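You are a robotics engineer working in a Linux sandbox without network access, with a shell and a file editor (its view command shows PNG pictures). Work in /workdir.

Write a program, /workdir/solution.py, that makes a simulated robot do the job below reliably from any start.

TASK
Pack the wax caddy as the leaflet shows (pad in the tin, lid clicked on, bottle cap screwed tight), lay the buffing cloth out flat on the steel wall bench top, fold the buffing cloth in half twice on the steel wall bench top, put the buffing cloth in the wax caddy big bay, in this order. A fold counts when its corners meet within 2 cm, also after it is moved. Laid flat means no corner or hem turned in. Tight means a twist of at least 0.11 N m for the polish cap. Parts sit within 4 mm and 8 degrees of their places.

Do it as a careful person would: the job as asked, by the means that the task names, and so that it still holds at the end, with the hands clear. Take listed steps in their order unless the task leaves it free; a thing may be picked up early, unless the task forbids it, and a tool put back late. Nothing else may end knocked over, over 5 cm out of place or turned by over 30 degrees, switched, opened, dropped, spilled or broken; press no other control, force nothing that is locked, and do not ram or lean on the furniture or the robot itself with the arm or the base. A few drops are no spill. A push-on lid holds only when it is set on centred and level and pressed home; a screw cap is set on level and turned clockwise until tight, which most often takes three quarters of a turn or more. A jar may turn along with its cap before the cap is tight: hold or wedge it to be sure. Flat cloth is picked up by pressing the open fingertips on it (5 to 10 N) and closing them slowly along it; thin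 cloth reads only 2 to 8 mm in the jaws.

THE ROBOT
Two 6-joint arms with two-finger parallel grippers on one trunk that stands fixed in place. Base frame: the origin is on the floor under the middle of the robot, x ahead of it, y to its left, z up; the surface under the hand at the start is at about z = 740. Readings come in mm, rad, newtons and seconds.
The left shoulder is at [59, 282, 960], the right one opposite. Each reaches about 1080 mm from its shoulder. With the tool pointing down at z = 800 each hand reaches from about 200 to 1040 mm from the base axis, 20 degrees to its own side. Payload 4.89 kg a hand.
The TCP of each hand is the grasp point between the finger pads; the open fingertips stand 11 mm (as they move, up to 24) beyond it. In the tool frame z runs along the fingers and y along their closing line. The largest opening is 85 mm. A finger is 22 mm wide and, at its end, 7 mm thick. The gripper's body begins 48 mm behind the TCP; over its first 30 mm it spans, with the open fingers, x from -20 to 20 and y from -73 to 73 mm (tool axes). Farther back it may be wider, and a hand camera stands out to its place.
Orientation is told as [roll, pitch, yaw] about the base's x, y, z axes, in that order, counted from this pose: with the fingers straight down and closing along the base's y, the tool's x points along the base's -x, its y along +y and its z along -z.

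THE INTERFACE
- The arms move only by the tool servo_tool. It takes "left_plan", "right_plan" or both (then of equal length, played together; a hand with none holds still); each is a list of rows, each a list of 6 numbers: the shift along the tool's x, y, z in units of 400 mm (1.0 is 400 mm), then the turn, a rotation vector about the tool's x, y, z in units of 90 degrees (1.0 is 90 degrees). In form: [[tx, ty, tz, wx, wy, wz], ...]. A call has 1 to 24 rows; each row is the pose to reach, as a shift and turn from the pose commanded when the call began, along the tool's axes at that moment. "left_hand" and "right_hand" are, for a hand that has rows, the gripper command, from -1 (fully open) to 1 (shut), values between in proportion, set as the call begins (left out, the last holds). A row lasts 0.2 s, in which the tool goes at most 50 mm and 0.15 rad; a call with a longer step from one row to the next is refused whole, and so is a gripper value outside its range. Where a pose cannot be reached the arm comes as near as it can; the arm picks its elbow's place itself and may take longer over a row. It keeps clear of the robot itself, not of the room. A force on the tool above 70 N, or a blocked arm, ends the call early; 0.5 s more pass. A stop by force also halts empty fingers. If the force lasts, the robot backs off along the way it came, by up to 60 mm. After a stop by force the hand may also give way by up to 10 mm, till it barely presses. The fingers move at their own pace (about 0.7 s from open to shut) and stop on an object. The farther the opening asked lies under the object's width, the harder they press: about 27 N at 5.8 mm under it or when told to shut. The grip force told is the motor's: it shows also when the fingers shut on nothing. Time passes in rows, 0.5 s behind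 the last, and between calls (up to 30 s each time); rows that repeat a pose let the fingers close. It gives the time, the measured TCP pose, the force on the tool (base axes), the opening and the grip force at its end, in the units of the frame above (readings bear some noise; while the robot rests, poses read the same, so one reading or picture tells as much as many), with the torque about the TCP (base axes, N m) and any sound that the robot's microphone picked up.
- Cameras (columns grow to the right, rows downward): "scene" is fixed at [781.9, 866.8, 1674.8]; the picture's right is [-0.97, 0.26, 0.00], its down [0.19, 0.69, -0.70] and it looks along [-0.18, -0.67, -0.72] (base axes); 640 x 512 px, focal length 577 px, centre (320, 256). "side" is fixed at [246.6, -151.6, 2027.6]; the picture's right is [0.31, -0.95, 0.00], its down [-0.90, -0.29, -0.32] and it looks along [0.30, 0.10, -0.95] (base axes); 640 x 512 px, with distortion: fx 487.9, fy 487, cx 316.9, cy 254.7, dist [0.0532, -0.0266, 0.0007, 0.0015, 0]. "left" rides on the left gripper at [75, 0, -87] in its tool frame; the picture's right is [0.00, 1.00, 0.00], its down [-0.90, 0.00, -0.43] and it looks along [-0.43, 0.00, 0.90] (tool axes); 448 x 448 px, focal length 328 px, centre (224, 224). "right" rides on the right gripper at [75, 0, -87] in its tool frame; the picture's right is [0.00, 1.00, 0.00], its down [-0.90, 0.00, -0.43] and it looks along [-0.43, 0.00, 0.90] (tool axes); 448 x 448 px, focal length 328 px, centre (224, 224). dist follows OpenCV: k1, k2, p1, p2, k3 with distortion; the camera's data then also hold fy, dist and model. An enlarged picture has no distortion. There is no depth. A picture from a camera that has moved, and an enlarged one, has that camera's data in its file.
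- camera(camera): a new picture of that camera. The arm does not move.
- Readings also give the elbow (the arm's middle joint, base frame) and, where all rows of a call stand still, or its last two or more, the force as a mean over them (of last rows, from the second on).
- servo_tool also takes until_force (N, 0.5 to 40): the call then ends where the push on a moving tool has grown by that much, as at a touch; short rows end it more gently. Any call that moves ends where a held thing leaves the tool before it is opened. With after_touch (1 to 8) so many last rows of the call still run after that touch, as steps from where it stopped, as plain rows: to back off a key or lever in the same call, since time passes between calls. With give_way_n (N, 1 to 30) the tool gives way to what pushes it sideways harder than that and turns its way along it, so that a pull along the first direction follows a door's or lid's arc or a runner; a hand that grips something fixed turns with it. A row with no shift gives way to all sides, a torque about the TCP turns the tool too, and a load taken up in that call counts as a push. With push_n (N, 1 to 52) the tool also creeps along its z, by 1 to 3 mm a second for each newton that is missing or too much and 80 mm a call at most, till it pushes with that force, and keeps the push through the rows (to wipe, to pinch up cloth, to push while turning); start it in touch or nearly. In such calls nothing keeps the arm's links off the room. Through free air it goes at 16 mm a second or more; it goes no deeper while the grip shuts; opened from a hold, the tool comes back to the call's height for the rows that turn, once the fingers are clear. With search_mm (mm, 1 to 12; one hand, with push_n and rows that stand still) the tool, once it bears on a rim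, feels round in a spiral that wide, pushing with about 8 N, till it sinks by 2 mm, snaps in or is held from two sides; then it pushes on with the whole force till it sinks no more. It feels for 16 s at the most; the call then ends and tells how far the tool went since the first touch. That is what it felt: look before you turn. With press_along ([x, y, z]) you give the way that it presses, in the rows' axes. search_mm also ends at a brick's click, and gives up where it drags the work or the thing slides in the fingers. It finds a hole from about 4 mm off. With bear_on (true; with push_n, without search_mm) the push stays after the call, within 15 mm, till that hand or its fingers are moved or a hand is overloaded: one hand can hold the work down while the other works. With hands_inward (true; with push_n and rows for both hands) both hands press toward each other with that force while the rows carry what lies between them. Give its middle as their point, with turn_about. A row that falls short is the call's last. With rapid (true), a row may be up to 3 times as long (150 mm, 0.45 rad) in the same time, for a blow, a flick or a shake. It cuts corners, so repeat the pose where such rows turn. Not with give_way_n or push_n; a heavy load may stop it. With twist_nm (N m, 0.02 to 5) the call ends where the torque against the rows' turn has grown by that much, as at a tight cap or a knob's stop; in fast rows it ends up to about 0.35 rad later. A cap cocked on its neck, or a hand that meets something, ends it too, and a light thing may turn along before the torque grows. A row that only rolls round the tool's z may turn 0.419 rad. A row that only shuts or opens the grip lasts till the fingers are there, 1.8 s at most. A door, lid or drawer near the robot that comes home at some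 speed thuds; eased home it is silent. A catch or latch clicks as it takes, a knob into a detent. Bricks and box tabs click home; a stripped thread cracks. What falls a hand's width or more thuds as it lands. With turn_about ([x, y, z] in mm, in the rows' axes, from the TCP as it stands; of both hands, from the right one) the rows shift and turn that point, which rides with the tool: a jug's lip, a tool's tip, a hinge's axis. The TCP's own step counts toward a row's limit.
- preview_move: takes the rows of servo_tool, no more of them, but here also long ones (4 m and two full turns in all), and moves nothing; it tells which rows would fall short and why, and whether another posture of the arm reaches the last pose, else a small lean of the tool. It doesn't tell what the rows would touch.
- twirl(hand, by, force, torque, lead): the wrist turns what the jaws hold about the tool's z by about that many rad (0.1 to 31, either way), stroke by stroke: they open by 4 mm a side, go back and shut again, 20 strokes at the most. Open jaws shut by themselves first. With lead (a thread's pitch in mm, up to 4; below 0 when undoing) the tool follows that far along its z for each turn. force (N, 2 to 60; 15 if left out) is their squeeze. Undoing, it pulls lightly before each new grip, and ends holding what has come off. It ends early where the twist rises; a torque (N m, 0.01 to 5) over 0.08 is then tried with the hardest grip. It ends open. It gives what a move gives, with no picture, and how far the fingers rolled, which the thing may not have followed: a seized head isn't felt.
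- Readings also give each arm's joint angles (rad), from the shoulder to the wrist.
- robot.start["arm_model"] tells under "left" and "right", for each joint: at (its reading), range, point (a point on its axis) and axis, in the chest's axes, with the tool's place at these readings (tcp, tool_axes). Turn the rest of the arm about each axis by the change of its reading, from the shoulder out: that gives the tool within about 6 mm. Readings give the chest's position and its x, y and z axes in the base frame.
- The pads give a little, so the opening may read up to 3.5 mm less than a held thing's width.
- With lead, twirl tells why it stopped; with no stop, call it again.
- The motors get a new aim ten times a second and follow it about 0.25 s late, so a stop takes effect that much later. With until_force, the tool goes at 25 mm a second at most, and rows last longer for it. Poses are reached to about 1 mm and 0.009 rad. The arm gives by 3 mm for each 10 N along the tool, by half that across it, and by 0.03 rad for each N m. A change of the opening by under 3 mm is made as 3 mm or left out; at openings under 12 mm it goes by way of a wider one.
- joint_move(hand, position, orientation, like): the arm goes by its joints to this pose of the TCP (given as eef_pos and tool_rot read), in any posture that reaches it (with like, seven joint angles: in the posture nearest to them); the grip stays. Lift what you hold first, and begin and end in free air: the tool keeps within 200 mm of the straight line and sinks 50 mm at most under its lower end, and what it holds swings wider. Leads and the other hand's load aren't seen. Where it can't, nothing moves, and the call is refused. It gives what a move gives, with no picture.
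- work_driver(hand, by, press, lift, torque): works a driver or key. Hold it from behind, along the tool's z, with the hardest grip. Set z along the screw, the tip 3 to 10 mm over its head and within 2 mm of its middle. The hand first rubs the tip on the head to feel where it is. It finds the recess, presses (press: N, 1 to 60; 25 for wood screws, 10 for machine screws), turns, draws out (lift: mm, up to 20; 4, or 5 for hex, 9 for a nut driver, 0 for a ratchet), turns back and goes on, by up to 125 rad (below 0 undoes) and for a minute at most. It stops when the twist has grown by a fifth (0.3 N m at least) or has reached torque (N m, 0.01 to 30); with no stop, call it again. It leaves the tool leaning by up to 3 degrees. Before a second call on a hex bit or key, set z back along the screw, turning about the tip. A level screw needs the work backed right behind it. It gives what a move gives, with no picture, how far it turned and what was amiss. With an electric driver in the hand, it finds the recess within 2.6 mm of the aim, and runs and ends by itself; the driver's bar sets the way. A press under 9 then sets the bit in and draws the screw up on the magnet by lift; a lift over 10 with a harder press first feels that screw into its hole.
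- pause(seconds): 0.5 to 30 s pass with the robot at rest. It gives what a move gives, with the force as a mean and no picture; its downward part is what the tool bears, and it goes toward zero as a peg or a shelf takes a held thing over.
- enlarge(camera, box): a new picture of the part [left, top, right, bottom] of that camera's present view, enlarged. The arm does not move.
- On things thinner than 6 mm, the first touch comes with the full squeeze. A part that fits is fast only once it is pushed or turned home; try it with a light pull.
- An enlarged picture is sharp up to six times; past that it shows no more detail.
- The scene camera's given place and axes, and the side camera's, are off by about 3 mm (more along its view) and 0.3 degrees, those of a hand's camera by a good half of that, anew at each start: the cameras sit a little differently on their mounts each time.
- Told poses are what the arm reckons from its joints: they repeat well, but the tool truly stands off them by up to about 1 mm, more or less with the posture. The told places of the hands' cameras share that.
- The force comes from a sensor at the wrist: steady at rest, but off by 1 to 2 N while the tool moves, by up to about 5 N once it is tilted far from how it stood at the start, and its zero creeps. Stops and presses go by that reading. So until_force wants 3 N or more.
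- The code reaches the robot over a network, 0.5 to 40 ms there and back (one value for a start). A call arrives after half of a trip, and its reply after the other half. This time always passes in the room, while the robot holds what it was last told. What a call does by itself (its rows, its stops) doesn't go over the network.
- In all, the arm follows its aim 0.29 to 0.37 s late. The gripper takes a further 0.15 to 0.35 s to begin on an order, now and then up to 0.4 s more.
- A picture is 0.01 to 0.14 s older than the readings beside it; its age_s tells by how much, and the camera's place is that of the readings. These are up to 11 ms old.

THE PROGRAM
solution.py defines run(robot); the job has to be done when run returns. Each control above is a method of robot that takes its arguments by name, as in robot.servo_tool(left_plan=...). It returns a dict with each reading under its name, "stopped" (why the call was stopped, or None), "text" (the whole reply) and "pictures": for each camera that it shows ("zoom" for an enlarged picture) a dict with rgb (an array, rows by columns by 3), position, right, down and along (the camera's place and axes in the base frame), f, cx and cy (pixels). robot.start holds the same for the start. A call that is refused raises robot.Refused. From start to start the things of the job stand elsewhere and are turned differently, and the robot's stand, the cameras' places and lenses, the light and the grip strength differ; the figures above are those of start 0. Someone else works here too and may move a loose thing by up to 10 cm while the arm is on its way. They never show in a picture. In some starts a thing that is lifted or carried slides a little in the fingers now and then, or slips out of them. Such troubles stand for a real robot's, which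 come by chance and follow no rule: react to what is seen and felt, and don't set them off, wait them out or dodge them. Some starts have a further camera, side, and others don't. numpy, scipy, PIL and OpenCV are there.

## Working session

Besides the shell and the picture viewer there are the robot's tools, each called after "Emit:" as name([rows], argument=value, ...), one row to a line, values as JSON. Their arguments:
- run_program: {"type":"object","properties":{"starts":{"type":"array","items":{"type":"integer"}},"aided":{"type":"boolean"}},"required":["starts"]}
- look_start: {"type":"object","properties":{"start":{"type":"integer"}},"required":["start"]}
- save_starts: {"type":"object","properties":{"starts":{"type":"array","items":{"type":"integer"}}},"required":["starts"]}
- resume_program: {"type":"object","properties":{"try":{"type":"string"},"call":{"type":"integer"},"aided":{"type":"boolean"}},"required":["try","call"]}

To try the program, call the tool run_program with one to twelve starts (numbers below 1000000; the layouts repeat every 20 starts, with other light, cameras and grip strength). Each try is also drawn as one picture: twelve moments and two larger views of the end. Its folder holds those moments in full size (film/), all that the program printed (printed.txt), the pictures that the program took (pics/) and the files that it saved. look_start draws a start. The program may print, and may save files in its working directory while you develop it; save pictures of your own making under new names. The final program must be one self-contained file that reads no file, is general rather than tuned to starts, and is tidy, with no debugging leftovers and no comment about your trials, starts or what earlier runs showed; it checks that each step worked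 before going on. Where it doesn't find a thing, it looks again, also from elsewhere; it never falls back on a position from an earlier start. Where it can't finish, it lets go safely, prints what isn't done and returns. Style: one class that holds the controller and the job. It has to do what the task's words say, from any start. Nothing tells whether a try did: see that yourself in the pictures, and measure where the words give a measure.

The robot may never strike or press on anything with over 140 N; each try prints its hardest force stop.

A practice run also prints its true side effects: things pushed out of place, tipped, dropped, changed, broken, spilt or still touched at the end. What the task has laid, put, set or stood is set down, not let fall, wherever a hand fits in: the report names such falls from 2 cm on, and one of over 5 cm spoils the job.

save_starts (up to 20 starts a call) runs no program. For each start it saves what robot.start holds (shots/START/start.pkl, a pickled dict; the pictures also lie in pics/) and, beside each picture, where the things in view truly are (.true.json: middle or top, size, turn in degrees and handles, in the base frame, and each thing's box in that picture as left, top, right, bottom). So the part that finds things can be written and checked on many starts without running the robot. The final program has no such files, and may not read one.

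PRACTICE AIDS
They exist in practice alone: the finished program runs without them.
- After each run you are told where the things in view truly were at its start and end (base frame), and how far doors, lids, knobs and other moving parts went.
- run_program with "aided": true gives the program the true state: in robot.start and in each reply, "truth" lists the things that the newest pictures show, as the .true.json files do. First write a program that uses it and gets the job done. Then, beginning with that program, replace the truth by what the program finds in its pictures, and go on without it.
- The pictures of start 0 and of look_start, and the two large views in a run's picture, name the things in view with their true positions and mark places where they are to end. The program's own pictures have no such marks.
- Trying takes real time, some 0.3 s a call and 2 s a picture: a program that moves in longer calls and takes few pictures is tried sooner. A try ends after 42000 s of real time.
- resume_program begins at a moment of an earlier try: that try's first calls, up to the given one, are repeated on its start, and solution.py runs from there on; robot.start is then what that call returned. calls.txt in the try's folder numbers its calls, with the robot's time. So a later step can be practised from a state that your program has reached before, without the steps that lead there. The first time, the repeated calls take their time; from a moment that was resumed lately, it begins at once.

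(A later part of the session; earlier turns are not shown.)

```bash
cd /workdir && cat src/30_scene*
```

```text
    # ------------------------------------------------- finding the parts and the caddy

    @staticmethod
    def roundness(colours, radius):
        """For each point of a plan, how much of the circle round it (radius in cells) is an edge."""
        shade = cv2.GaussianBlur(np.log(colours + 25), (0, 0), 0.8)
        along_x, along_y = np.gradient(shade, axis=(0, 1))
        strength = (along_x ** 2 + along_y ** 2).sum(-1) + 0.004
        fields = [(along_x ** 2 - along_y ** 2).sum(-1) / strength, 2 * (along_x * along_y).sum(-1) / strength]
        x, y = np.mgrid[-int(radius + 4):int(radius + 4) + 1, -int(radius + 4):int(radius + 4) + 1]
        ring = np.exp(-(np.hypot(x, y) - radius) ** 2 / 2)
        kernels = [ring * wave(2 * np.arctan2(y, x)) / ring.sum() for wave in (np.cos, np.sin)]
        return sum(cv2.filter2D(np.nan_to_num(field), -1, kernel) for field, kernel in zip(fields, kernels))

    def likeness(self, pic, name, points, z, pitch):
        """For each point, how well the circle of this thing, seen at height z, fits there."""
        radius, colour = CIRCLES[name][:2]
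        colours = self.sample(pic, points, z)
        size = 2 * int(0.55 * radius / pitch) + 1
        inside = cv2.blur(np.nan_to_num(self.tint(colours, colour)), (size, size))
        hidden = cv2.blur(np.isnan(colours[..., 0]).astype(np.float32), (2 * size, 2 * size)) > 0.12
        return np.where(hidden, np.nan, self.roundness(colours, radius / pitch) * inside)

    def taken(self, points, name, margin):
        """Tells which points lie under the leaflet, or within margin of a loose part other than this one."""
        back = self.turned(self.unit(self.leaflet[1] - self.leaflet[0]), -QUARTER)
        taken = ((points - self.leaflet[0]) @ back > 0) & (points[..., 1] < self.leaflet[1, 1] + 20)
        for other, xy in self.loose.items():
            if other != name:
                taken |= np.linalg.norm(points - xy, axis=-1) < PARTS[other].width / 2 + margin
        return taken

    def find_part(self, views, name, low, high):
        """Where several views agree, within the cameras' errors, that the part stands; or None."""
        points = self.grid(low, high, 1.8)
        z = TABLE + PARTS[name].height - CIRCLES[name][2]
        scores = [self.likeness(pic, name, points, z, 1.8) for pic in views]
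        score = cv2.blur(self.mean_seen([0 * one + ndimage.maximum_filter(np.nan_to_num(one), 3) for one in scores], 2),
                         (3, 3))
        score[self.taken(points, name, 12)] = 0
        self.last = score, points  # dev
        return points.reshape(-1, 2)[score.argmax()] if score.max() > (0.31 if name == "bottle" else 0.4) else None

    def find_bands(self, views, name):
        """The places on the bench where the colour of the part's side shows, the clearest first."""
        points = self.caddy["bay"] + self.grid((15 - EDGE, -150), (250, 915), 3.0)
        z = TABLE + 0.7 * PARTS[name].width
        score = self.mean_seen([self.tint(self.sample(pic, points, z), SIDES[name].colour) for pic in views], 2)
        score = cv2.GaussianBlur(score * ~self.taken(points, name, 28), (0, 0), 3)
        peaks = (score == ndimage.maximum_filter(score, 21)) & (score > 0.15)
        self.last = np.sort(score[peaks])[::-1]  # dev
        return points[peaks][np.argsort(-score[peaks])]

    def fit_lying(self, pic, name, xy):
        """The middle of the part that lies near xy in a close picture, and the bearing of its top end; or None."""
        side, points, cells = SIDES[name], self.grid(xy - 85, xy + 85, 1.0), self.grid((-55, -55), (56, 56), 1.0)
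        colours = self.sample(pic, points, TABLE + PARTS[name].width / 2)
        slopes = np.square(np.gradient(cv2.GaussianBlur(np.log(colours + 25), (0, 0), 0.8), axis=(0, 1))).sum((0, 3))
        edges, tint = np.nan_to_num(slopes / (slopes + 0.004)), np.nan_to_num(self.tint(colours, side.colour))
        fits = []
        for angle in np.radians(np.arange(0, 360, 6)):
            along, across = np.moveaxis(self.turned(cells, -angle), -1, 0)
            body = np.abs(across) < np.interp(along, side.stations, side.radii, 0, 0)
            band = body & (side.band[0] < along) & (along < side.band[1])
            rim = ndimage.binary_dilation(body) & ~ndimage.binary_erosion(body)
            rest = ndimage.binary_dilation(band, iterations=7) & ~band
            score = (cv2.filter2D(edges, -1, rim / rim.sum())
                     + cv2.filter2D(tint, -1, band / band.sum() - rest / rest.sum()))
            fits.append((score.max(), points.reshape(-1, 2)[score.argmax()], angle))
        score, middle, angle = max(fits, key=lambda fit: fit[0])
        self.last = score, max(f[0] for f in fits if np.cos(f[2] - angle) < 0.5)  # dev
        return (middle, angle) if score > 0.95 else None

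    def find_caddy(self, views):
        points = self.grid((300, -750), (1050, 50), 2.0)
        blue = self.mean_seen([self.tint(self.sample(pic, points, 770), "blue") for pic in views])
        border = points[tuple(self.outline(cv2.blur(blue, (3, 3)) > 0.6).T)]
        if len(border) < 300:
            return False
        middle, sides, angle = cv2.minAreaRect(border.astype(np.float32))
        self.last = sides  # dev
        angle = self.wrap(np.radians(angle) + QUARTER * (sides[0] < sides[1]), np.pi)
        if np.abs(np.sort(sides) - (222, 300)).max() > 14:
            return False
        self.caddy = {name: middle + self.turned(place, angle) for name, place in CADDY.items()}
        return True

    def find_leaflet(self, views):
        """The lower edge of the leaflet: a line 420 mm long on the bench, brighter behind than before."""
        best = 0.3
        for angle in np.radians(np.arange(-16, 17, 2)):
            points = self.turned(self.grid((-230, -600), (230, 600), 3.0), angle) + (800, 0)
            steps = []
            for pic in views:
                colours = self.sample(pic, points, TABLE + 1)
                behind, before = np.roll(colours, -2, 0), np.roll(colours, 2, 0)
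                rise = np.log((behind[..., 0] + 25) / (before[..., 0] + 25))
                steps.append(np.tanh(8 * rise) * self.tint(behind, "white"))
            score = cv2.blur(self.mean_seen(steps, 2), (140, 2))[4:-4, 70:-70]
            if score.max() > best:
                best, middle = score.max(), points[4:-4, 70:-70].reshape(-1, 2)[score.argmax()]
                self.leaflet = middle + self.turned([[0, -210], [0, 210]], angle)
        self.last = best  # dev
        return best > 0.3

    def find_heap(self, views):
        points = self.grid((200, -600), (1050, 700), 2.0)
        purple = self.mean_seen([self.tint(self.sample(pic, points, TABLE + 10), "purple") for pic in views])
        border = points[tuple(self.outline(purple > 0.4).T)]
        if len(border) > 100:
            self.cloth = border
        return len(border) > 100

    def fit_circle(self, pic, name, xy, z):
        """The middle and radius of the thing's circle near xy in a close picture, or None."""
        radius = CIRCLES[name][0]
        points = self.grid(xy - radius - 22, xy + radius + 22, 0.7)
        score = np.nan_to_num(self.likeness(pic, name, points, z, 0.7))
        score[np.linalg.norm(points - xy, axis=-1) > 16] = 0
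        self.last = score.max()  # dev
        if score.max() < 0.15:
            return None
        circle = np.array([*points.reshape(-1, 2)[score.argmax()], radius])
        rays = np.stack([wave(np.linspace(0, 2 * np.pi, 120, endpoint=False)) for wave in (np.cos, np.sin)], -1)
        for band in (1.8, 1.0):
            radii = circle[2] + np.arange(-band - 0.6, band + 0.6, 0.1)
            shade = np.log(self.sample(pic, circle[:2] + rays[:, None] * radii[:, None], z) + 25)
            slope = np.linalg.norm(ndimage.gaussian_filter(shade, (0.7, 1.5, 0), (0, 1, 0)), axis=-1)[:, 6:-6]
            seen = np.isfinite(slope).all(1)
            edge = circle[:2] + rays[seen] * radii[6:-6][slope[seen].argmax(1), None]
            circle = least_squares(lambda c: np.linalg.norm(edge - c[:2], axis=1) - c[2], circle,
                                   loss="cauchy", f_scale=0.2).x
        return circle

    def centre(self, hand, name, xy, top):
        """Measures where a round thing under the hand's camera is; None if it is not there."""
        self.note(self.robot.pause(seconds=0.5))
        z = top - CIRCLES[name][2]
        circle = self.fit_circle(self.picture(hand, [*xy, z], 52), name, xy, z)
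        self.log("centre", name, xy, circle, round(float(self.last), 2), self.true_at(name))  # dev
        if circle is None:
            return None
        return circle[:2] - self.turned(self.lens_error[hand], self.pose(hand)[5])

    def calibrate(self):
        """Finds how the right camera sits: its error changes sign when the hand turns half round."""
        seen = []
        for yaw in (QUARTER, -QUARTER):
            self.travel("right", self.overhead(self.caddy["middle well"], 760, yaw))
            seen.append(self.centre("right", "middle well", self.caddy["middle well"], 760))
        if any(xy is None for xy in seen) or np.linalg.norm(seen[0] - seen[1]) > 12:
            return False
        self.lens_error["right"] += self.turned((seen[0] - seen[1]) / 2, -QUARTER)
        self.shift_caddy((seen[0] + seen[1]) / 2 - self.caddy["middle well"])
        return True

    def shift_caddy(self, shift):
        self.caddy = {name: xy + shift for name, xy in self.caddy.items()}

    def survey(self, names):
        """Looks over the whole bench with both hand cameras for the fixed things and these parts; gives the views."""
        for height in (520, 470, 580):
            self.fly({hand: self.detour(hand, self.at(PARKED[hand], 1100, 0.0), 900) for hand in HANDS},
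                     dict.fromkeys(HANDS, 85))
            views = []
            for x, y in ((420, 480), (680, 480), (680, 320), (420, 320), (420, 140), (680, 140)):
                self.fly({"left": [self.eye((x, y), height, (-40, 0))],
                          "right": [self.eye((x, y - 530), height, (-40, 0))]})
                views += [self.picture(hand) for hand in HANDS]
            if self.find_caddy(views) and self.find_leaflet(views) and self.find_heap(views):
                break
        else:
            raise Unfinished("the caddy, the leaflet or the cloth was not found")
        for name in names:
            self.update_part(views, name, (230, -560), (920, 640))
        self.log("survey", self.caddy["bay"], self.leaflet.ravel(), self.loose)  # dev
        return views

    def update_part(self, views, name, low, high):
        xy = self.find_part(views, name, low, high)
        self.loose.pop(name, None)
        if xy is not None:
            self.loose[name] = xy

    def look_again(self, hand, name):
        """Looks from three sides for a part that is not where it was thought to be."""
        self.say("look again " + name, [hand])  # dev
        xy = self.loose[name]
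        views = []
        for offset in ((-170, 0), (-70, -110), (-70, 110)):
            self.travel(hand, self.eye(xy, 440, offset), 85)
            views.append(self.picture(hand))
        self.update_part(views, name, xy - 200, xy + 200)
        self.log("found", self.loose.get(name), self.T.get(TRUE[name]))  # dev
```

```bash
cd /workdir && cat src/40_pack*
```

```text
    # ------------------------------------------------------------ handling parts

    def obstacles(self, skip=None):
        """Upright cylinders (x, y, radius, top) round what stands on the bench."""
        found = [[*xy, PARTS[name].width / 2, TABLE + PARTS[name].height]
                 for name, xy in self.loose.items() if name != skip]
        found += [[*self.caddy[part.well], part.width / 2, part.seat + part.height]
                  for part in map(PARTS.get, self.packed)]
        found += [[*xy, 8, TABLE + 35] for xy in self.cloth[::8] if skip != "cloth"]
        found += [[*(self.caddy["bay"] + (x, y)), 8, 770]
                  for x in range(-105, 186, 29) for y in range(-105, 106, 21) if abs(x) > 104 or abs(y) > 104]
        back = self.turned(self.unit(self.leaflet[1] - self.leaflet[0]), -QUARTER)
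        found += [[*(foot + back * depth), 8, TABLE + 20 + depth * 2.75]
                  for foot in np.linspace(*self.leaflet, 30) for depth in range(0, 100, 12)]
        return np.array(found)

    def gaps(self, pose, opening, obstacles, load=None):
        """The level and the upright gaps between the parts of an upright hand and the obstacles."""
        hand = [[0, 0, 42, 48], [-80, 0, 28, 62], [42, 0, 22, 62], [0, 0, 65, 150]]
        for side in (-1, 1):
            hand += [[0, side * (opening / 2 + 2), 11, -24], [0, side * (opening / 2 + 13), 14, 12],
                     [0, side * (40 + opening / 6), 20, 35]]
        if load:
            hand.append([0, 0, PARTS[load].width / 2, -self.grip_height(load, 0)])
        hand = np.array(hand, float)
        apart = np.linalg.norm(pose[:2] + self.turned(hand[:, None, :2], pose[5]) - obstacles[:, :2], axis=2)
        return apart - hand[:, 2:3] - obstacles[:, 2], pose[2] + hand[:, 3:] - obstacles[:, 3]

    def free_pose(self, hand, pose_at, opening, skip, wish):
        """Of the poses that pose_at gives for each yaw, one that is clear, in reach and near the wished yaw."""
        obstacles = self.obstacles(skip)

        def merit(pose):
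            return (min(25, np.maximum(*self.gaps(pose, opening, obstacles)).min()) - 3 * abs(pose[5] - wish)
                    - max(0, self.stretch(hand, pose) - REACH - 30)
                    - 100 * max(0, abs(pose[5] - self.heading(hand, pose)) - 2.6))
        return max((pose_at(yaw) for yaw in np.radians(np.arange(-135, 136, 15))), key=merit)

    def holds(self, hand, name):
        return abs(self.opening(hand) - PARTS[name].width + 2) < 4.5

    def grip_height(self, name, foot):
        return foot + PARTS[name].bite + self.tip(PARTS[name].width)

    def pick(self, hand, name, wish):
        """Takes a part from where it was last seen, at a yaw near wish; False if it is not reached or not held."""
        part = PARTS[name]
        top, opening = TABLE + part.height, part.width + 16
        view = self.free_pose(hand, lambda yaw: self.overhead(self.loose[name], top, yaw), opening, name, wish)
        self.travel(hand, view, opening)
        xy = self.centre(hand, name, self.loose[name], top)
        if xy is None:
            return False
        self.loose[name] = xy
        height = self.grip_height(name, TABLE)
        grasp = self.free_pose(hand, lambda yaw: self.at(xy, height, yaw), opening, name, view[5])
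        hover, z = self.at(xy, top + 15 + self.tip(opening), grasp[5]), top - CIRCLES[name][2]
        self.move(hand, self.at(xy, view[2], grasp[5]), hover, hold=1)
        if not self.arrived({hand: hover}, 6) or self.fit_circle(self.picture(hand, [*xy, z], 52), name, xy, z) is None:
            return False
        self.move(hand, grasp, step=5, until_force=5)
        if self.pose(hand)[2] > grasp[2] + 5:
            return False
        self.stand({hand: 0})
        self.say("gripped " + name + self.in_hand(hand, name), [hand])  # dev
        if self.holds(hand, name):
            self.move(hand, self.raised(hand, grasp[2] + 14), step=10)
        else:
            self.stand({hand: opening})
        return self.holds(hand, name)

    def carry(self, hand, name, goal, berth=18):
        """Brings the held part to the goal, no higher than what is in the way asks; False if it is lost."""
        corners = [self.pose(hand), *self.detour(hand, goal, 0)]
        path = np.array([row for start, end in zip(corners, corners[1:])
                         for row in [start, *self.between({hand: start}, {hand: end}, 30, 0.3)[hand][:-1]]] + [goal])
        obstacles = self.obstacles(name)
        needed = []
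        for pose in path:
            level, upright = self.gaps(self.at(pose, 0, pose[5]), PARTS[name].width, obstacles, name)
            needed.append(np.max(18 - upright[level < berth], initial=self.grip_height(name, TABLE + 14)))
        needed[-1] = max(needed[-1], goal[2])
        rows = np.arange(len(path))
        path[:, 2] = (np.array(needed) - 20 * np.maximum(0, np.abs(rows - rows[:, None]) - 1)).max(1)
        reply = self.move(hand, *path, goal, step=40, turn=0.32, hold=1, rapid=True, slips=0)
        self.say("carried %s top %d" % (name, path[:, 2].max()), [hand])  # dev
        self.loose[name] = self.pose(hand)[:2]
        return self.holds(hand, name) and not reply["stopped"]

    def lower(self, hand, pose):
        """Sinks gently toward the pose till the held part bears; tells how far above the pose that is."""
        self.move(hand, pose - [0, 0, 3, 0, 0, 0], step=2.5, until_force=4)
        self.say("lowered gap %.1f" % (self.pose(hand)[2] - pose[2]), [hand])  # dev
        return self.pose(hand)[2] - pose[2]

    def let_go(self, hand, name, margin=6):
        """Takes the load off the held part, opens a little and rises."""
        load = self.force(hand)[2]
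        if load > 6:
            self.move(hand, self.pose(hand) + [0, 0, 0.3 * (load - 3), 0, 0, 0])
        self.stand({hand: PARTS[name].width + margin})
        self.move(hand, self.pose(hand) + [0, 0, PARTS[name].height - PARTS[name].bite + 12, 0, 0, 0], step=15)

    def free_spot(self, name):
        """A clear place on the bench that both hands reach."""
        obstacles = self.obstacles(name)

        def merit(xy):
            gap = (np.linalg.norm(obstacles[:, :2] - xy, axis=1) - obstacles[:, 2]).min()
            return (min(gap, 115) - 0.05 * np.linalg.norm(xy - self.loose[name]) - max(0, 340 - xy[0])
                    - sum(max(0, self.stretch(hand, xy) - REACH + 110) for hand in HANDS))
        return max(self.caddy["bay"] + self.grid((-270, 215), (60, 520), 15).reshape(-1, 2), key=merit)

    def set_down(self, hand, name):
        """Stands the held part on a clear place of the bench."""
        spot = self.free_spot(name)
        rest = self.free_pose(hand, lambda yaw: self.at(spot, self.grip_height(name, TABLE), yaw),
                              PARTS[name].width + 10, name, self.pose(hand)[5])
        if self.carry(hand, name, rest + [0, 0, 16, 0, 0, 0]):
            self.lower(hand, rest)
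            self.let_go(hand, name, 10)
        elif self.holds(hand, name):
            raise Unfinished(f"the hand was stopped while it carried the {name}")
        else:
            self.look_again(hand, name)

    def astride(self, name, xy, z, yaw, lean=0.0):
        """The pose in which the jaws, leaning so far to the left, hold the part round this point of its axis."""
        width = PARTS[name].width
        pose = self.leaning(xy, z, yaw, (0, 1), lean)
        pose[:3] += (self.tip(0) - self.tip(width) + min(10, width / 2 - 10)) * self.axes(pose)[:, 2]
        return pose

    def shift_lying(self, hand, name, grasp, spot):
        """Grasps a part that lies on its side and lays it down at the spot, its axis along y and the open jaws still
        round it; False if it is not held."""
        part = PARTS[name]
        self.travel(hand, grasp + [0, 0, part.width + 25, 0, 0, 0], min(85, part.width + 26))
        self.move(hand, grasp, step=5, until_force=5)
        self.stand({hand: 0})
        self.say("gripped lying " + name, [hand])  # dev
        rest = self.astride(name, spot, TABLE + part.width / 2, -QUARTER)
        held = self.holds(hand, name) and self.carry(hand, name, rest + [0, 0, 16, 0, 0, 0], 45)
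        if self.holds(hand, name):
            self.lower(hand, self.at(self.pose(hand), rest[2], self.pose(hand)[5]))
        self.stand({hand: part.width + (6 if held else 26)})
        return held

    def tilt_up(self, name, spot, leans):
        """Stands up the part that lies between the open right jaws: they lean over toward its top end, shut, and
        swing it through a quarter turn."""
        part = PARTS[name]

        def poses(z, *span):
            return [self.astride(name, spot, TABLE + z, -QUARTER, lean) for lean in np.linspace(*span, 8)]
        self.move("right", *poses(part.width / 2, 0, leans[0]))
        self.stand({"right": 0})
        self.say("leaned", ["right"])  # dev
        if self.holds("right", name):
            self.move("right", *poses(part.height / 2 + 24, *leans), step=15)
            self.lower("right", poses(part.height / 2 - 8, *leans)[-1])
        self.stand({"right": part.width + 12})
        pose = self.pose("right")
        pose[:3] -= 55 * self.axes(pose)[:, 2]
        self.move("right", pose, self.at(pose, 900, -QUARTER), step=15)

    def stand_up(self, name, xy):
        """Stands a tall part up that lies on its side near xy, or lays it within the right hand's reach for that;
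        False if it is not there."""
        width = PARTS[name].width
        hand = "right" if self.stretch("right", xy) < REACH - 30 else "left"
        self.park(OTHER[hand])
        self.travel(hand, self.free_pose(hand, lambda yaw: self.overhead(xy, TABLE + width + 40, yaw), 85, name,
                                         self.heading(hand, xy)), 85)
        self.note(self.robot.pause(seconds=0.5))
        fit = self.fit_lying(self.picture(hand, [*xy, TABLE + width / 2], 85), name, xy)
        self.log("lying", name, xy, fit, self.last)  # dev
        if fit is None:
            return False
        print(f"The {name} lies on its side.")
        self.loose[name], axis = fit
        grasp = self.free_pose(
            hand, lambda yaw: self.astride(name, fit[0], TABLE + width / 2, yaw + self.wrap(axis - yaw, np.pi)),
            width + 26, name, self.pose(hand)[5])
        spot = self.caddy["bay"] + (-190, 70) if hand == "right" else self.free_spot(name)
        if self.shift_lying(hand, name, grasp, spot) and hand == "right":
            # The hand leans only half as far toward its camera as away from it.
            self.tilt_up(name, spot, (0.52, -1.05) if np.cos(grasp[5] - axis) < 0 else (-1.05, 0.52))
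        else:
            self.move(hand, self.raised(hand, 880), step=15)
            del self.loose[name]
        return True

    def uncover(self, xy):
        """Draws the cloth a little away from a point."""
        middle = self.cloth.mean(0)
        away = self.unit(middle - xy)
        yaw = self.wrap(self.bearing(away), np.pi)
        self.park("right")
        if self.pinch({"left": (middle + 15 * away, yaw)}, [20]):
            self.move("left", self.raised("left", 785), self.at(middle + 80 * away, 785, yaw), step=15)
            self.stand({"left": 45})
        self.move("left", self.raised("left", 880))

    def fetch(self, name):
        """Ends with the part in the right hand; the left one brings it nearer if need be."""
        pulls = misses = 0
        for _ in range(14):
            if name not in self.loose:
                views = self.survey([name])
                if name in SIDES and name not in self.loose:
                    if any(self.stand_up(name, xy) for xy in self.find_bands(views, name)[:2]):
                        continue
            xy = self.loose.get(name, self.cloth.mean(0) - 100)
            covered = np.linalg.norm(self.cloth - xy, axis=1).min() < PARTS[name].width / 2 + 2
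            if pulls < 2 and (covered or name not in self.loose):
                self.log("uncover", name, xy)  # dev
                self.uncover(xy)
                self.loose.pop(name, None)
                pulls += 1
            if name not in self.loose:
                continue
            ways = [("right", -QUARTER), *((hand, self.heading(hand, xy)) for hand in HANDS)]
            ways = [way for way in ways if self.stretch(way[0], xy) < REACH] or [ways[1]]
            hand, wish = ways[misses // 2 % len(ways)]
            self.park(OTHER[hand])
            if not self.pick(hand, name, wish):
                self.look_again(hand, name)
                misses += 1
            elif hand == "left":
                self.set_down(hand, name)
                misses = 0
            else:
                return
        raise Unfinished(f"the {name} could not be found or picked up")

    # ------------------------------------------------------------------- packing

    def sag(self, name):
        """How far the held part has slid down (or up) in the fingers, felt on the floor of the bay."""
        floor = self.at(self.caddy["bay"], self.grip_height(name, 744), self.pose("right")[5])
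        if not self.carry("right", name, floor + [0, 0, 18, 0, 0, 0]):
            return 0.0
        sag = self.lower("right", floor)
        self.move("right", self.pose("right") + [0, 0, 25, 0, 0, 0], step=15)
        return sag

    def insert(self, name):
        """Puts the part that the right hand holds into its seat and keeps hold of it."""
        part = PARTS[name]
        below = {"pad": "tin", "lid": "filled tin", "cap": "bottle"}.get(name, part.well)
        depth = part.mouth - part.seat
        sag = self.sag(name) if name in ("lid", "cap") else 0
        seated = {"lid": 3, "cap": 1}.get(name, max(9, depth - 3.5))
        for _ in range(2):
            if not (self.holds("right", name)
                    and self.carry("right", name, self.overhead(self.caddy[part.well], part.mouth, -QUARTER))):
                return False
            xy = self.centre("right", below, self.caddy[part.well], part.mouth)
            if xy is None:
                return False
            self.shift_caddy(xy - self.caddy[part.well])
            seat = self.at(xy, self.grip_height(name, part.seat) + sag, part.yaw)
            view = self.pose("right")
            self.move("right", self.at(view, view[2], part.yaw), self.at(xy, view[2], part.yaw),
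                      seat + [0, 0, depth + 14, 0, 0, 0], step=30, turn=0.3, hold=1, rapid=True)
            gap = self.lower("right", seat)
            if gap < seated or not self.holds("right", name):
                return self.holds("right", name)
            self.play({"right": [self.pose("right")] * 2}, push_n=10, search_mm=4)
            self.say("searched gap %.1f" % (self.pose("right")[2] - seat[2]), ["right"])  # dev
            if self.pose("right")[2] - seat[2] < min(max(gap - depth + 5, 3), seated):
                return self.holds("right", name)
            if name == "cap":
                self.move("right", self.pose("right") + [0, 0, 1, 0, 0, 0.2])
            self.move("right", self.raised("right", seat[2] + depth + 20), step=8)
        return False

    def sits(self, name):
        """Tells whether the part is seen in its place."""
        part = PARTS[name]
        top = part.seat + part.height
        aside = self.at(self.caddy[part.well] - (0, 65), 880, self.pose("right")[5])
        self.fly({"right": [self.raised("right", 880), aside, self.overhead(self.caddy[part.well], top, -QUARTER)]})
        xy = self.centre("right", name, self.caddy[part.well], top)
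        return xy is not None and np.linalg.norm(xy - self.caddy[part.well]) < 7

    def pack(self, name):
        for _ in range(4):
            self.fetch(name)
            if not self.insert(name):
                if self.holds("right", name):
                    self.set_down("right", name)
                    self.survey([name])
                else:
                    self.look_again("right", name)
                continue
            if name == "cap":
                self.screw(self.pose("right")[5] - self.heading("right", self.pose("right")) + 2.6, 7)
            self.let_go("right", name)
            if self.sits(name):
                self.packed.append(name)
                del self.loose[name]
                return
            self.look_again("right", name)
        raise Unfinished(f"the {name} would not go into its place")

    def touch_top(self, name, top, yaw):
        """Rests the shut fingertips of the right hand on the top of a packed part."""
        xy, view = self.caddy[PARTS[name].well], self.pose("right")
        self.fly({"right": [self.at(view, max(view[2], top + 45), yaw), self.at(xy, top + 45, yaw)]}, {"right": 0})
        self.move("right", self.at(xy, top + 33, yaw))
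        self.move("right", self.at(xy, top + 20, yaw), step=2.5, until_force=4)

    def press_lid(self):
        """Presses the lid till it clicks; a lid that takes the hardest push and lies low is home too."""
        self.touch_top("lid", 800, PARTS["lid"].yaw)
        for push in (30, 48):
            clicked = "heard: snap" in self.stand({"right": 0}, rows=6, push_n=push)["text"]
            self.say("pressed lid", ["right"])  # dev
            if clicked:
                break
        low = self.pose("right")[2] < 824
        self.move("right", self.raised("right", 860), step=10)
        if not (clicked or low):
            raise Unfinished("the lid did not click on")

    def screw(self, by, push):
        """Turns the pressing right hand clockwise, easing off what pushes it sideways; gives the twist."""
        ease = np.clip(0.15 * self.force("right")[:2], -1.5, 1.5)
        self.move("right", self.pose("right") + [*ease, 0, 0, 0, -by], push_n=push)
        self.log("screwed %.2f" % self.pose("right")[5], self.state["right_wrist_torque"][2], self.force("right"))  # dev
        return self.state["right_wrist_torque"][2]

    def tighten_cap(self):
        """Turns the started cap with the fingertips, whose push keeps the bottle from turning along."""
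        for _ in range(3):
            self.touch_top("cap", 841, self.heading("right", self.caddy["middle well"]) + 2.7)
            self.stand({"right": 0}, rows=3, push_n=48)
            twists = [0.0]
            while len(twists) < 14 and sum(twists[-2:]) < 0.36:
                twists.append(self.screw(0.41, 48))
            self.move("right", self.raised("right", 890), step=10)
            if sum(twists[-2:]) >= 0.36:
                return
        raise Unfinished("the cap did not come tight")

    def pack_caddy(self):
        self.survey(PARTS)
        if not self.calibrate():
            self.survey([])
            self.calibrate()
        for name in PARTS:
            self.pack(name)
            if name == "lid":
                self.press_lid()
            if name == "cap":
                self.tighten_cap()
            print(f"The {name} is packed.")
```

```bash
cd /workdir && cat src/70_fold* src/90_main* && cat /tmp/r092.py
```

```text
    # -------------------------------------------------------- folding and stowing

    def fold_across(self, middles):
        """Lifts the cloth at both ends of the crease till its halves hang, and lays them down toward the caddy."""
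        near, far = middles[[1, 3]]
        along = self.unit(far - near)
        turn, yaws = self.wrap(self.bearing(along) - QUARTER), (QUARTER, QUARTER)
        ends = far - 12 * along, near + 12 * along
        if not self.pinch({hand: (xy, turn + QUARTER) for hand, xy in zip(HANDS, ends)}, [20]):
            return False
        width = np.linalg.norm(ends[0] - ends[1]) + 1
        last = np.array([min(680, self.leaflet[:, 0].min() - 45) - CLOTH / 2, self.work[1] - 56])
        while self.span("left", self.leaning(last + (width / 2, 0), TABLE + 14, 0.0, (0, -1), STEEP)) > 785:
            last[1] += 3

        def way(*steps):
            return [(last + (0, back), TABLE + z, -QUARTER, yaws, (0, -1), lean * STEEP) for back, z, lean in steps]
        self.abreast([(np.mean(ends, 0), TABLE + 155, turn, yaws), *way((290, 148, 0))], width, step=25, hold=3)
        self.abreast(way((155, 115, 0.15), (100, 70, 0.45)), width, step=148, turn=0.4, rapid=True)
        self.abreast(way((60, 42, 0.85), (25, 25, 1), (0, 14, 1)), width, step=20)
        self.say("fold1 laid")  # dev
        return True

    def withdraw(self, opening, shifts):
        """Opens the hands, draws them off the cloth by {hand: shift} and raises them."""
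        self.stand(dict.fromkeys(shifts, opening))
        self.follow({hand: [self.pose(hand) + [*shift, 0, 0, 0] + [0, 0, up, 0, 0, 0] for up in (0, 80)]
                     for hand, shift in shifts.items()}, step=12)

    def view_strip(self, heel):
        """The near and the far open corner of the once folded cloth, or None if its layers do not cover."""
        middle = heel + (CLOTH / 2, CLOTH / 4)
        self.fly({"left": [self.raised("left", 930), self.eye(middle, 400, (0, 90))]}, {"left": 85})
        self.note(self.robot.pause(seconds=0.5))
        pic = self.picture("left", [*middle, TABLE], 200)
        far, near, hinge = (self.outermost(pic, middle + np.sign(way) * (CLOTH / 2, CLOTH / 4), way)
                            for way in DIAGONALS[[0, 1, 3]])
        self.log("STRIP heel", heel, "near", near, "far", far, "hinge", hinge); self.report()  # dev
        if any(xy is None for xy in (far, near, hinge)):
            return None
        covered = np.linalg.norm(far - near) < CLOTH + 12 and np.linalg.norm(far - hinge) < CLOTH / 2 + 8
        return (near, far) if covered else None

    def catch_hem(self, heel, corner, entry):
        """While the right hand lifts the strip by its heel, the left one slips a finger under the near hem, entry
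        from the crease, runs along that hem to the open corner and shuts on both layers."""
        def left(x, y, z, opening):
            return self.spatula(heel + (x, y), TABLE + z, -QUARTER, (-1, 0), opening)

        def right(x, y, z):
            return self.leaning(heel + (x, y), TABLE + z, 0.0, (0, -1), STEEP)
        x, y = corner - heel
        self.fly({"left": [self.at(heel + (0, 150), 900, -QUARTER)]}, {"left": 76})
        for *place, opening, lifted, step in (
                (-20, 85, 60, 76, (20, 26, 42), 20), (-14, entry, 8, 76, (20, 26, 42), 20),
                (22, entry, 8, 76, (20, 26, 42), 10), (22, 48, 9, 44, (20, 26, 42), 6),
                (20, 64, 9, 12, (18, 24, 34), 6), (20 + x / 2, 94, 7.4, 12, (16, 21, 26), 10),
                (21 + x, y - 21, 7.4, 12, (15, 19, 22), 10)):
            self.follow({"left": [left(*place, opening)], "right": [right(*lifted)]}, step=step, turn=0.11,
                        grips={"left": opening})
            self.short({"left": left(*place, opening), "right": right(*lifted)})  # dev
            if place[1] == entry or self.PEEK and place[1] < 70: self.peek("at%d_%d" % tuple(place[:2]))  # dev
        self.stand({"left": 0})
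        self.peek("caught")  # dev
        return self.holds_cloth(*HANDS) and self.opening("left") > TWO_PLIES[0]

    def swing(self, far, turn, width, *way):
        """Moves the held hem along the strip through steps of (x, z, lean, twist): the place of the left fingertips
        from the far corner, their lean, and the twist of the right hand, which holds the hem nearer to its edge."""
        ahead, aside = self.turned(np.eye(2), turn)
        paths = {hand: [] for hand in HANDS}
        for x, z, lean, twist in way:
            xy = far + x * ahead - INSET * aside
            paths["left"].append(self.leaning(xy, TABLE + z, turn - QUARTER, ahead, lean))
            paths["right"].append(self.leaning(xy - 9 * np.cos(twist) * ahead - width * aside,
                                               TABLE + z + 9 * np.sin(twist), turn - twist, -aside, STEEP))
        self.follow(paths, step=20, turn=0.11)
        self.short({hand: path[-1] for hand, path in paths.items()})  # dev

    def fold_over(self, far):
        """Draws the strip back from the leaflet and lays the held hem over onto the far one, which the left camera
        keeps in sight and which can only come nearer; gives the middle of the folded cloth."""
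        y = self.fingertips("left")[1]
        width = y - self.fingertips("right")[1]
        far = np.array([min(far[0] - 40, self.leaflet[:, 0].min() - 150), y + INSET])
        near = far - (CLOTH - 10, 0)
        self.swing(far, 0.0, width, (-258, 50, -0.4, 0.6), (-222, 83, -0.5, 0.87))
        for step in ((-138, 134, -0.1, QUARTER), (-75, 106, 0.3, 2.0), (-41, 59, 0.5, 2.35), (-12, 17, 0.6, 2.7)):
            self.note(self.robot.pause(seconds=0.5))
            seen = self.outermost(self.picture("left", [*far, TABLE], 70), far, DIAGONALS[0])
            self.log("FAR expected", far, "seen", seen, "tips", self.fingertips("left")); self.report()  # dev
            if seen is not None:
                far = np.array([min(far[0], seen[0] - 2), seen[1] - 2])
            self.swing(far, self.bearing(far - near), width, step)
        self.peek("laid")  # dev
        self.withdraw(15, {"left": (26, 0, 10), "right": (0, -22, 16)})
        return far - CLOTH / 4

    def fold_twice(self):
        """Folds the flat cloth and measures it; None if a fold went wrong."""
        for _ in range(4):
            flat = self.gauge("left", self.cloth.mean(0), 210)
            if flat is None or flat.size.min() < CLOTH - 20:
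                return None
            if self.fold_across(flat.middles):
                break
        else:
            return None
        heel, back_off = self.fingertips("right")[:2] - (12, 18), (0, -17, 14)
        held = self.holds_cloth(*HANDS)
        self.withdraw(24, {"left": back_off})
        for entry in (30, 20):
            corners = self.view_strip(heel) if held else None
            if corners is None:
                break
            if self.catch_hem(heel, corners[0], entry):
                return self.gauge("right", self.fold_over(corners[1]), 140)
            self.withdraw(24, {"left": (-30, 0, 15)})
            held = self.holds_cloth("right")
        self.withdraw(24, {"right": back_off})
        return None

    def unfold(self):
        """Shakes a folded cloth out by a corner that is free after either fold; False if it did not."""
        heights = np.zeros(len(self.cloth)) if self.in_bay() else self.view_cloth(self.work)
        corners = self.corners(heights)
        if not corners or self.share() > 0.6:
            return False
        return self.hoist(max(corners, key=lambda corner: corner.xy @ self.open_way()), 30, TWO_PLIES[1])

    def stow(self, middles, heel):
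        """Takes the folded cloth by the corner where all its layers join, the one nearest to heel, and draws it
        cornerwise over the caddy's rim into the bay; gives where that corner then is."""
        centre = middles.mean(0)
        heel = min(middles + np.roll(middles, 1, 0) - centre, key=lambda xy: np.linalg.norm(xy - heel))
        ahead, forward = self.unit(heel - centre), DIAGONALS[3]
        depth, opening = 23, 56
        start, end = heel - depth * ahead, self.caddy["bay"] + (98 - depth) * forward
        if not self.pinch({"right": (start, self.bearing(-ahead))}, [15], opening=opening):
            return heel
        self.report()  # dev
        turns = [start, end - np.clip((end - start) @ forward, 0, 330) * forward, end]
        tail, way = centre, [self.leaning(start, TABLE + 20, self.bearing(-ahead))]
        for first, second in zip(turns, turns[1:]):
            for xy in np.linspace(first, second, int(np.linalg.norm(second - first) / 20) + 2)[1:]:
                tail = xy + 70 * self.unit(tail - xy)
                z = np.interp(np.linalg.norm(xy - end), (0, 60, 260, 330), (760, 800, 800, 760))
                way.append(self.leaning(xy, z, self.bearing(tail - xy)))
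        self.move("right", *way, self.leaning(end, 750, way[-1][5]), step=25)
        self.say("in bay", ["right"]); self.report()  # dev
        heel = self.pose("right")[:2] + depth * forward
        self.unpinch(["right"], opening)
        return heel

    def stow_folded(self, folded):
        """Puts the folded cloth in the bay and measures it there; None if it came apart or did not get in."""
        heel = folded.middles.mean(0) - 100
        for _ in range(3):
            heel = self.stow(folded.middles, heel)
            folded = self.gauge("right", self.spot_cloth("right", heel, 310)[1], 140)
            if folded is None or folded.size.max() > 180:
                break
            if self.in_bay():
                return folded
        return None

    def is_even(self, folded, limit, slack):
        """Tells whether the folded cloth is a quarter of the flat one, within slack, and its corners meet."""
        if folded is None:
            return False
        print(f"{'In the bay' if self.in_bay() else 'On the bench'}, the folded cloth measures "
              f"{folded.size[0]:.0f} by {folded.size[1]:.0f} mm, and its corners lie {folded.stagger:.0f} mm apart.")
        return folded.stagger < limit and np.all(np.abs(folded.size - CLOTH / 2 - (2, 5)) < slack)

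    def do_cloth(self):
        """Lays the cloth flat, folds it and stows it; all of that anew if its corners do not meet or stay together."""
        self.work = np.array([min(760, self.leaflet[:, 0].min() - 45) - 195, max(self.caddy["bay"][1] + 380, 10)])
        for attempt, limit in enumerate(STAGGERS):
            self.flatten(hung=attempt > 0 and self.unfold())
            folded = self.fold_twice()
            if self.is_even(folded, limit, (8, 10)) and self.is_even(self.stow_folded(folded), limit, (20, 20)):
                return
            print("The folds did not come out right.")
        raise Unfinished("the cloth could not be folded evenly")

    # ------------------------------------------------------------------- the job

    def let_down(self):
        """Lowers whatever a hand still holds till it bears, and opens the hand."""
        for hand in HANDS:
            if self.state[hand + "_grip_force"] > 2 and self.opening(hand) > 0.7:
                pose = self.pose(hand)
                self.move(hand, self.at(pose, TABLE + 28, pose[5]), step=5, until_force=4)
                self.stand({hand: min(85, self.opening(hand) + 12)})

    def do(self):
        steps = ["pack the caddy", "lay the cloth flat, fold it twice and put it in the bay"]
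        try:
            self.pack_caddy()
            steps.pop(0)
            self.do_cloth()
            print("The job is done.")
        except (Unfinished, self.robot.Refused) as trouble:
            print(f"Stopped, as {trouble}. Not done: {'; '.join(steps)}.")
            self.let_down()
        for hand in HANDS:
            self.park(hand)


def run(robot):
    WaxKitJob(robot).do()
import numpy as np
C={201:[[571,-316,751],[570,-320,745],[572,-324,758],[577,-312,753]],
202:[[632,-252,751],[628,-260,749],[629,-256,745],[625,-266,755]],
203:[[576,-304,748],[575,-301,745],[584,-310,754],[587,-291,749]],
204:[[530,-253,749],[528,-257,747],[524,-270,755],[532,-252,750]],
205:[[626,-328,745],[616,-327,750],[625,-317,749],[624,-327,747]],
206:[[515,-331,746],[524,-326,752],[528,-317,747],[515,-328,747]],
207:[[655,-365,746],[666,-367,751],[668,-359,748],[657,-363,749]],
208:[[523,-198,745],[537,-204,762],[536,-192,755],[531,-199,747]],
209:[[575,-356,748],[574,-362,745],[577,-365,752],[585,-352,751]],
210:[[515,-311,745],[517,-311,752],[520,-304,748],[521,-310,747]]}
for k,c in C.items():
    c=np.array(c,float); print(k,'3D %.1f'%np.linalg.norm(c-c[:,None],axis=2).max(),'2D %.1f'%np.linalg.norm((c-c[:,None])[...,:2],axis=2).max(),np.ptp(c,axis=0))
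```

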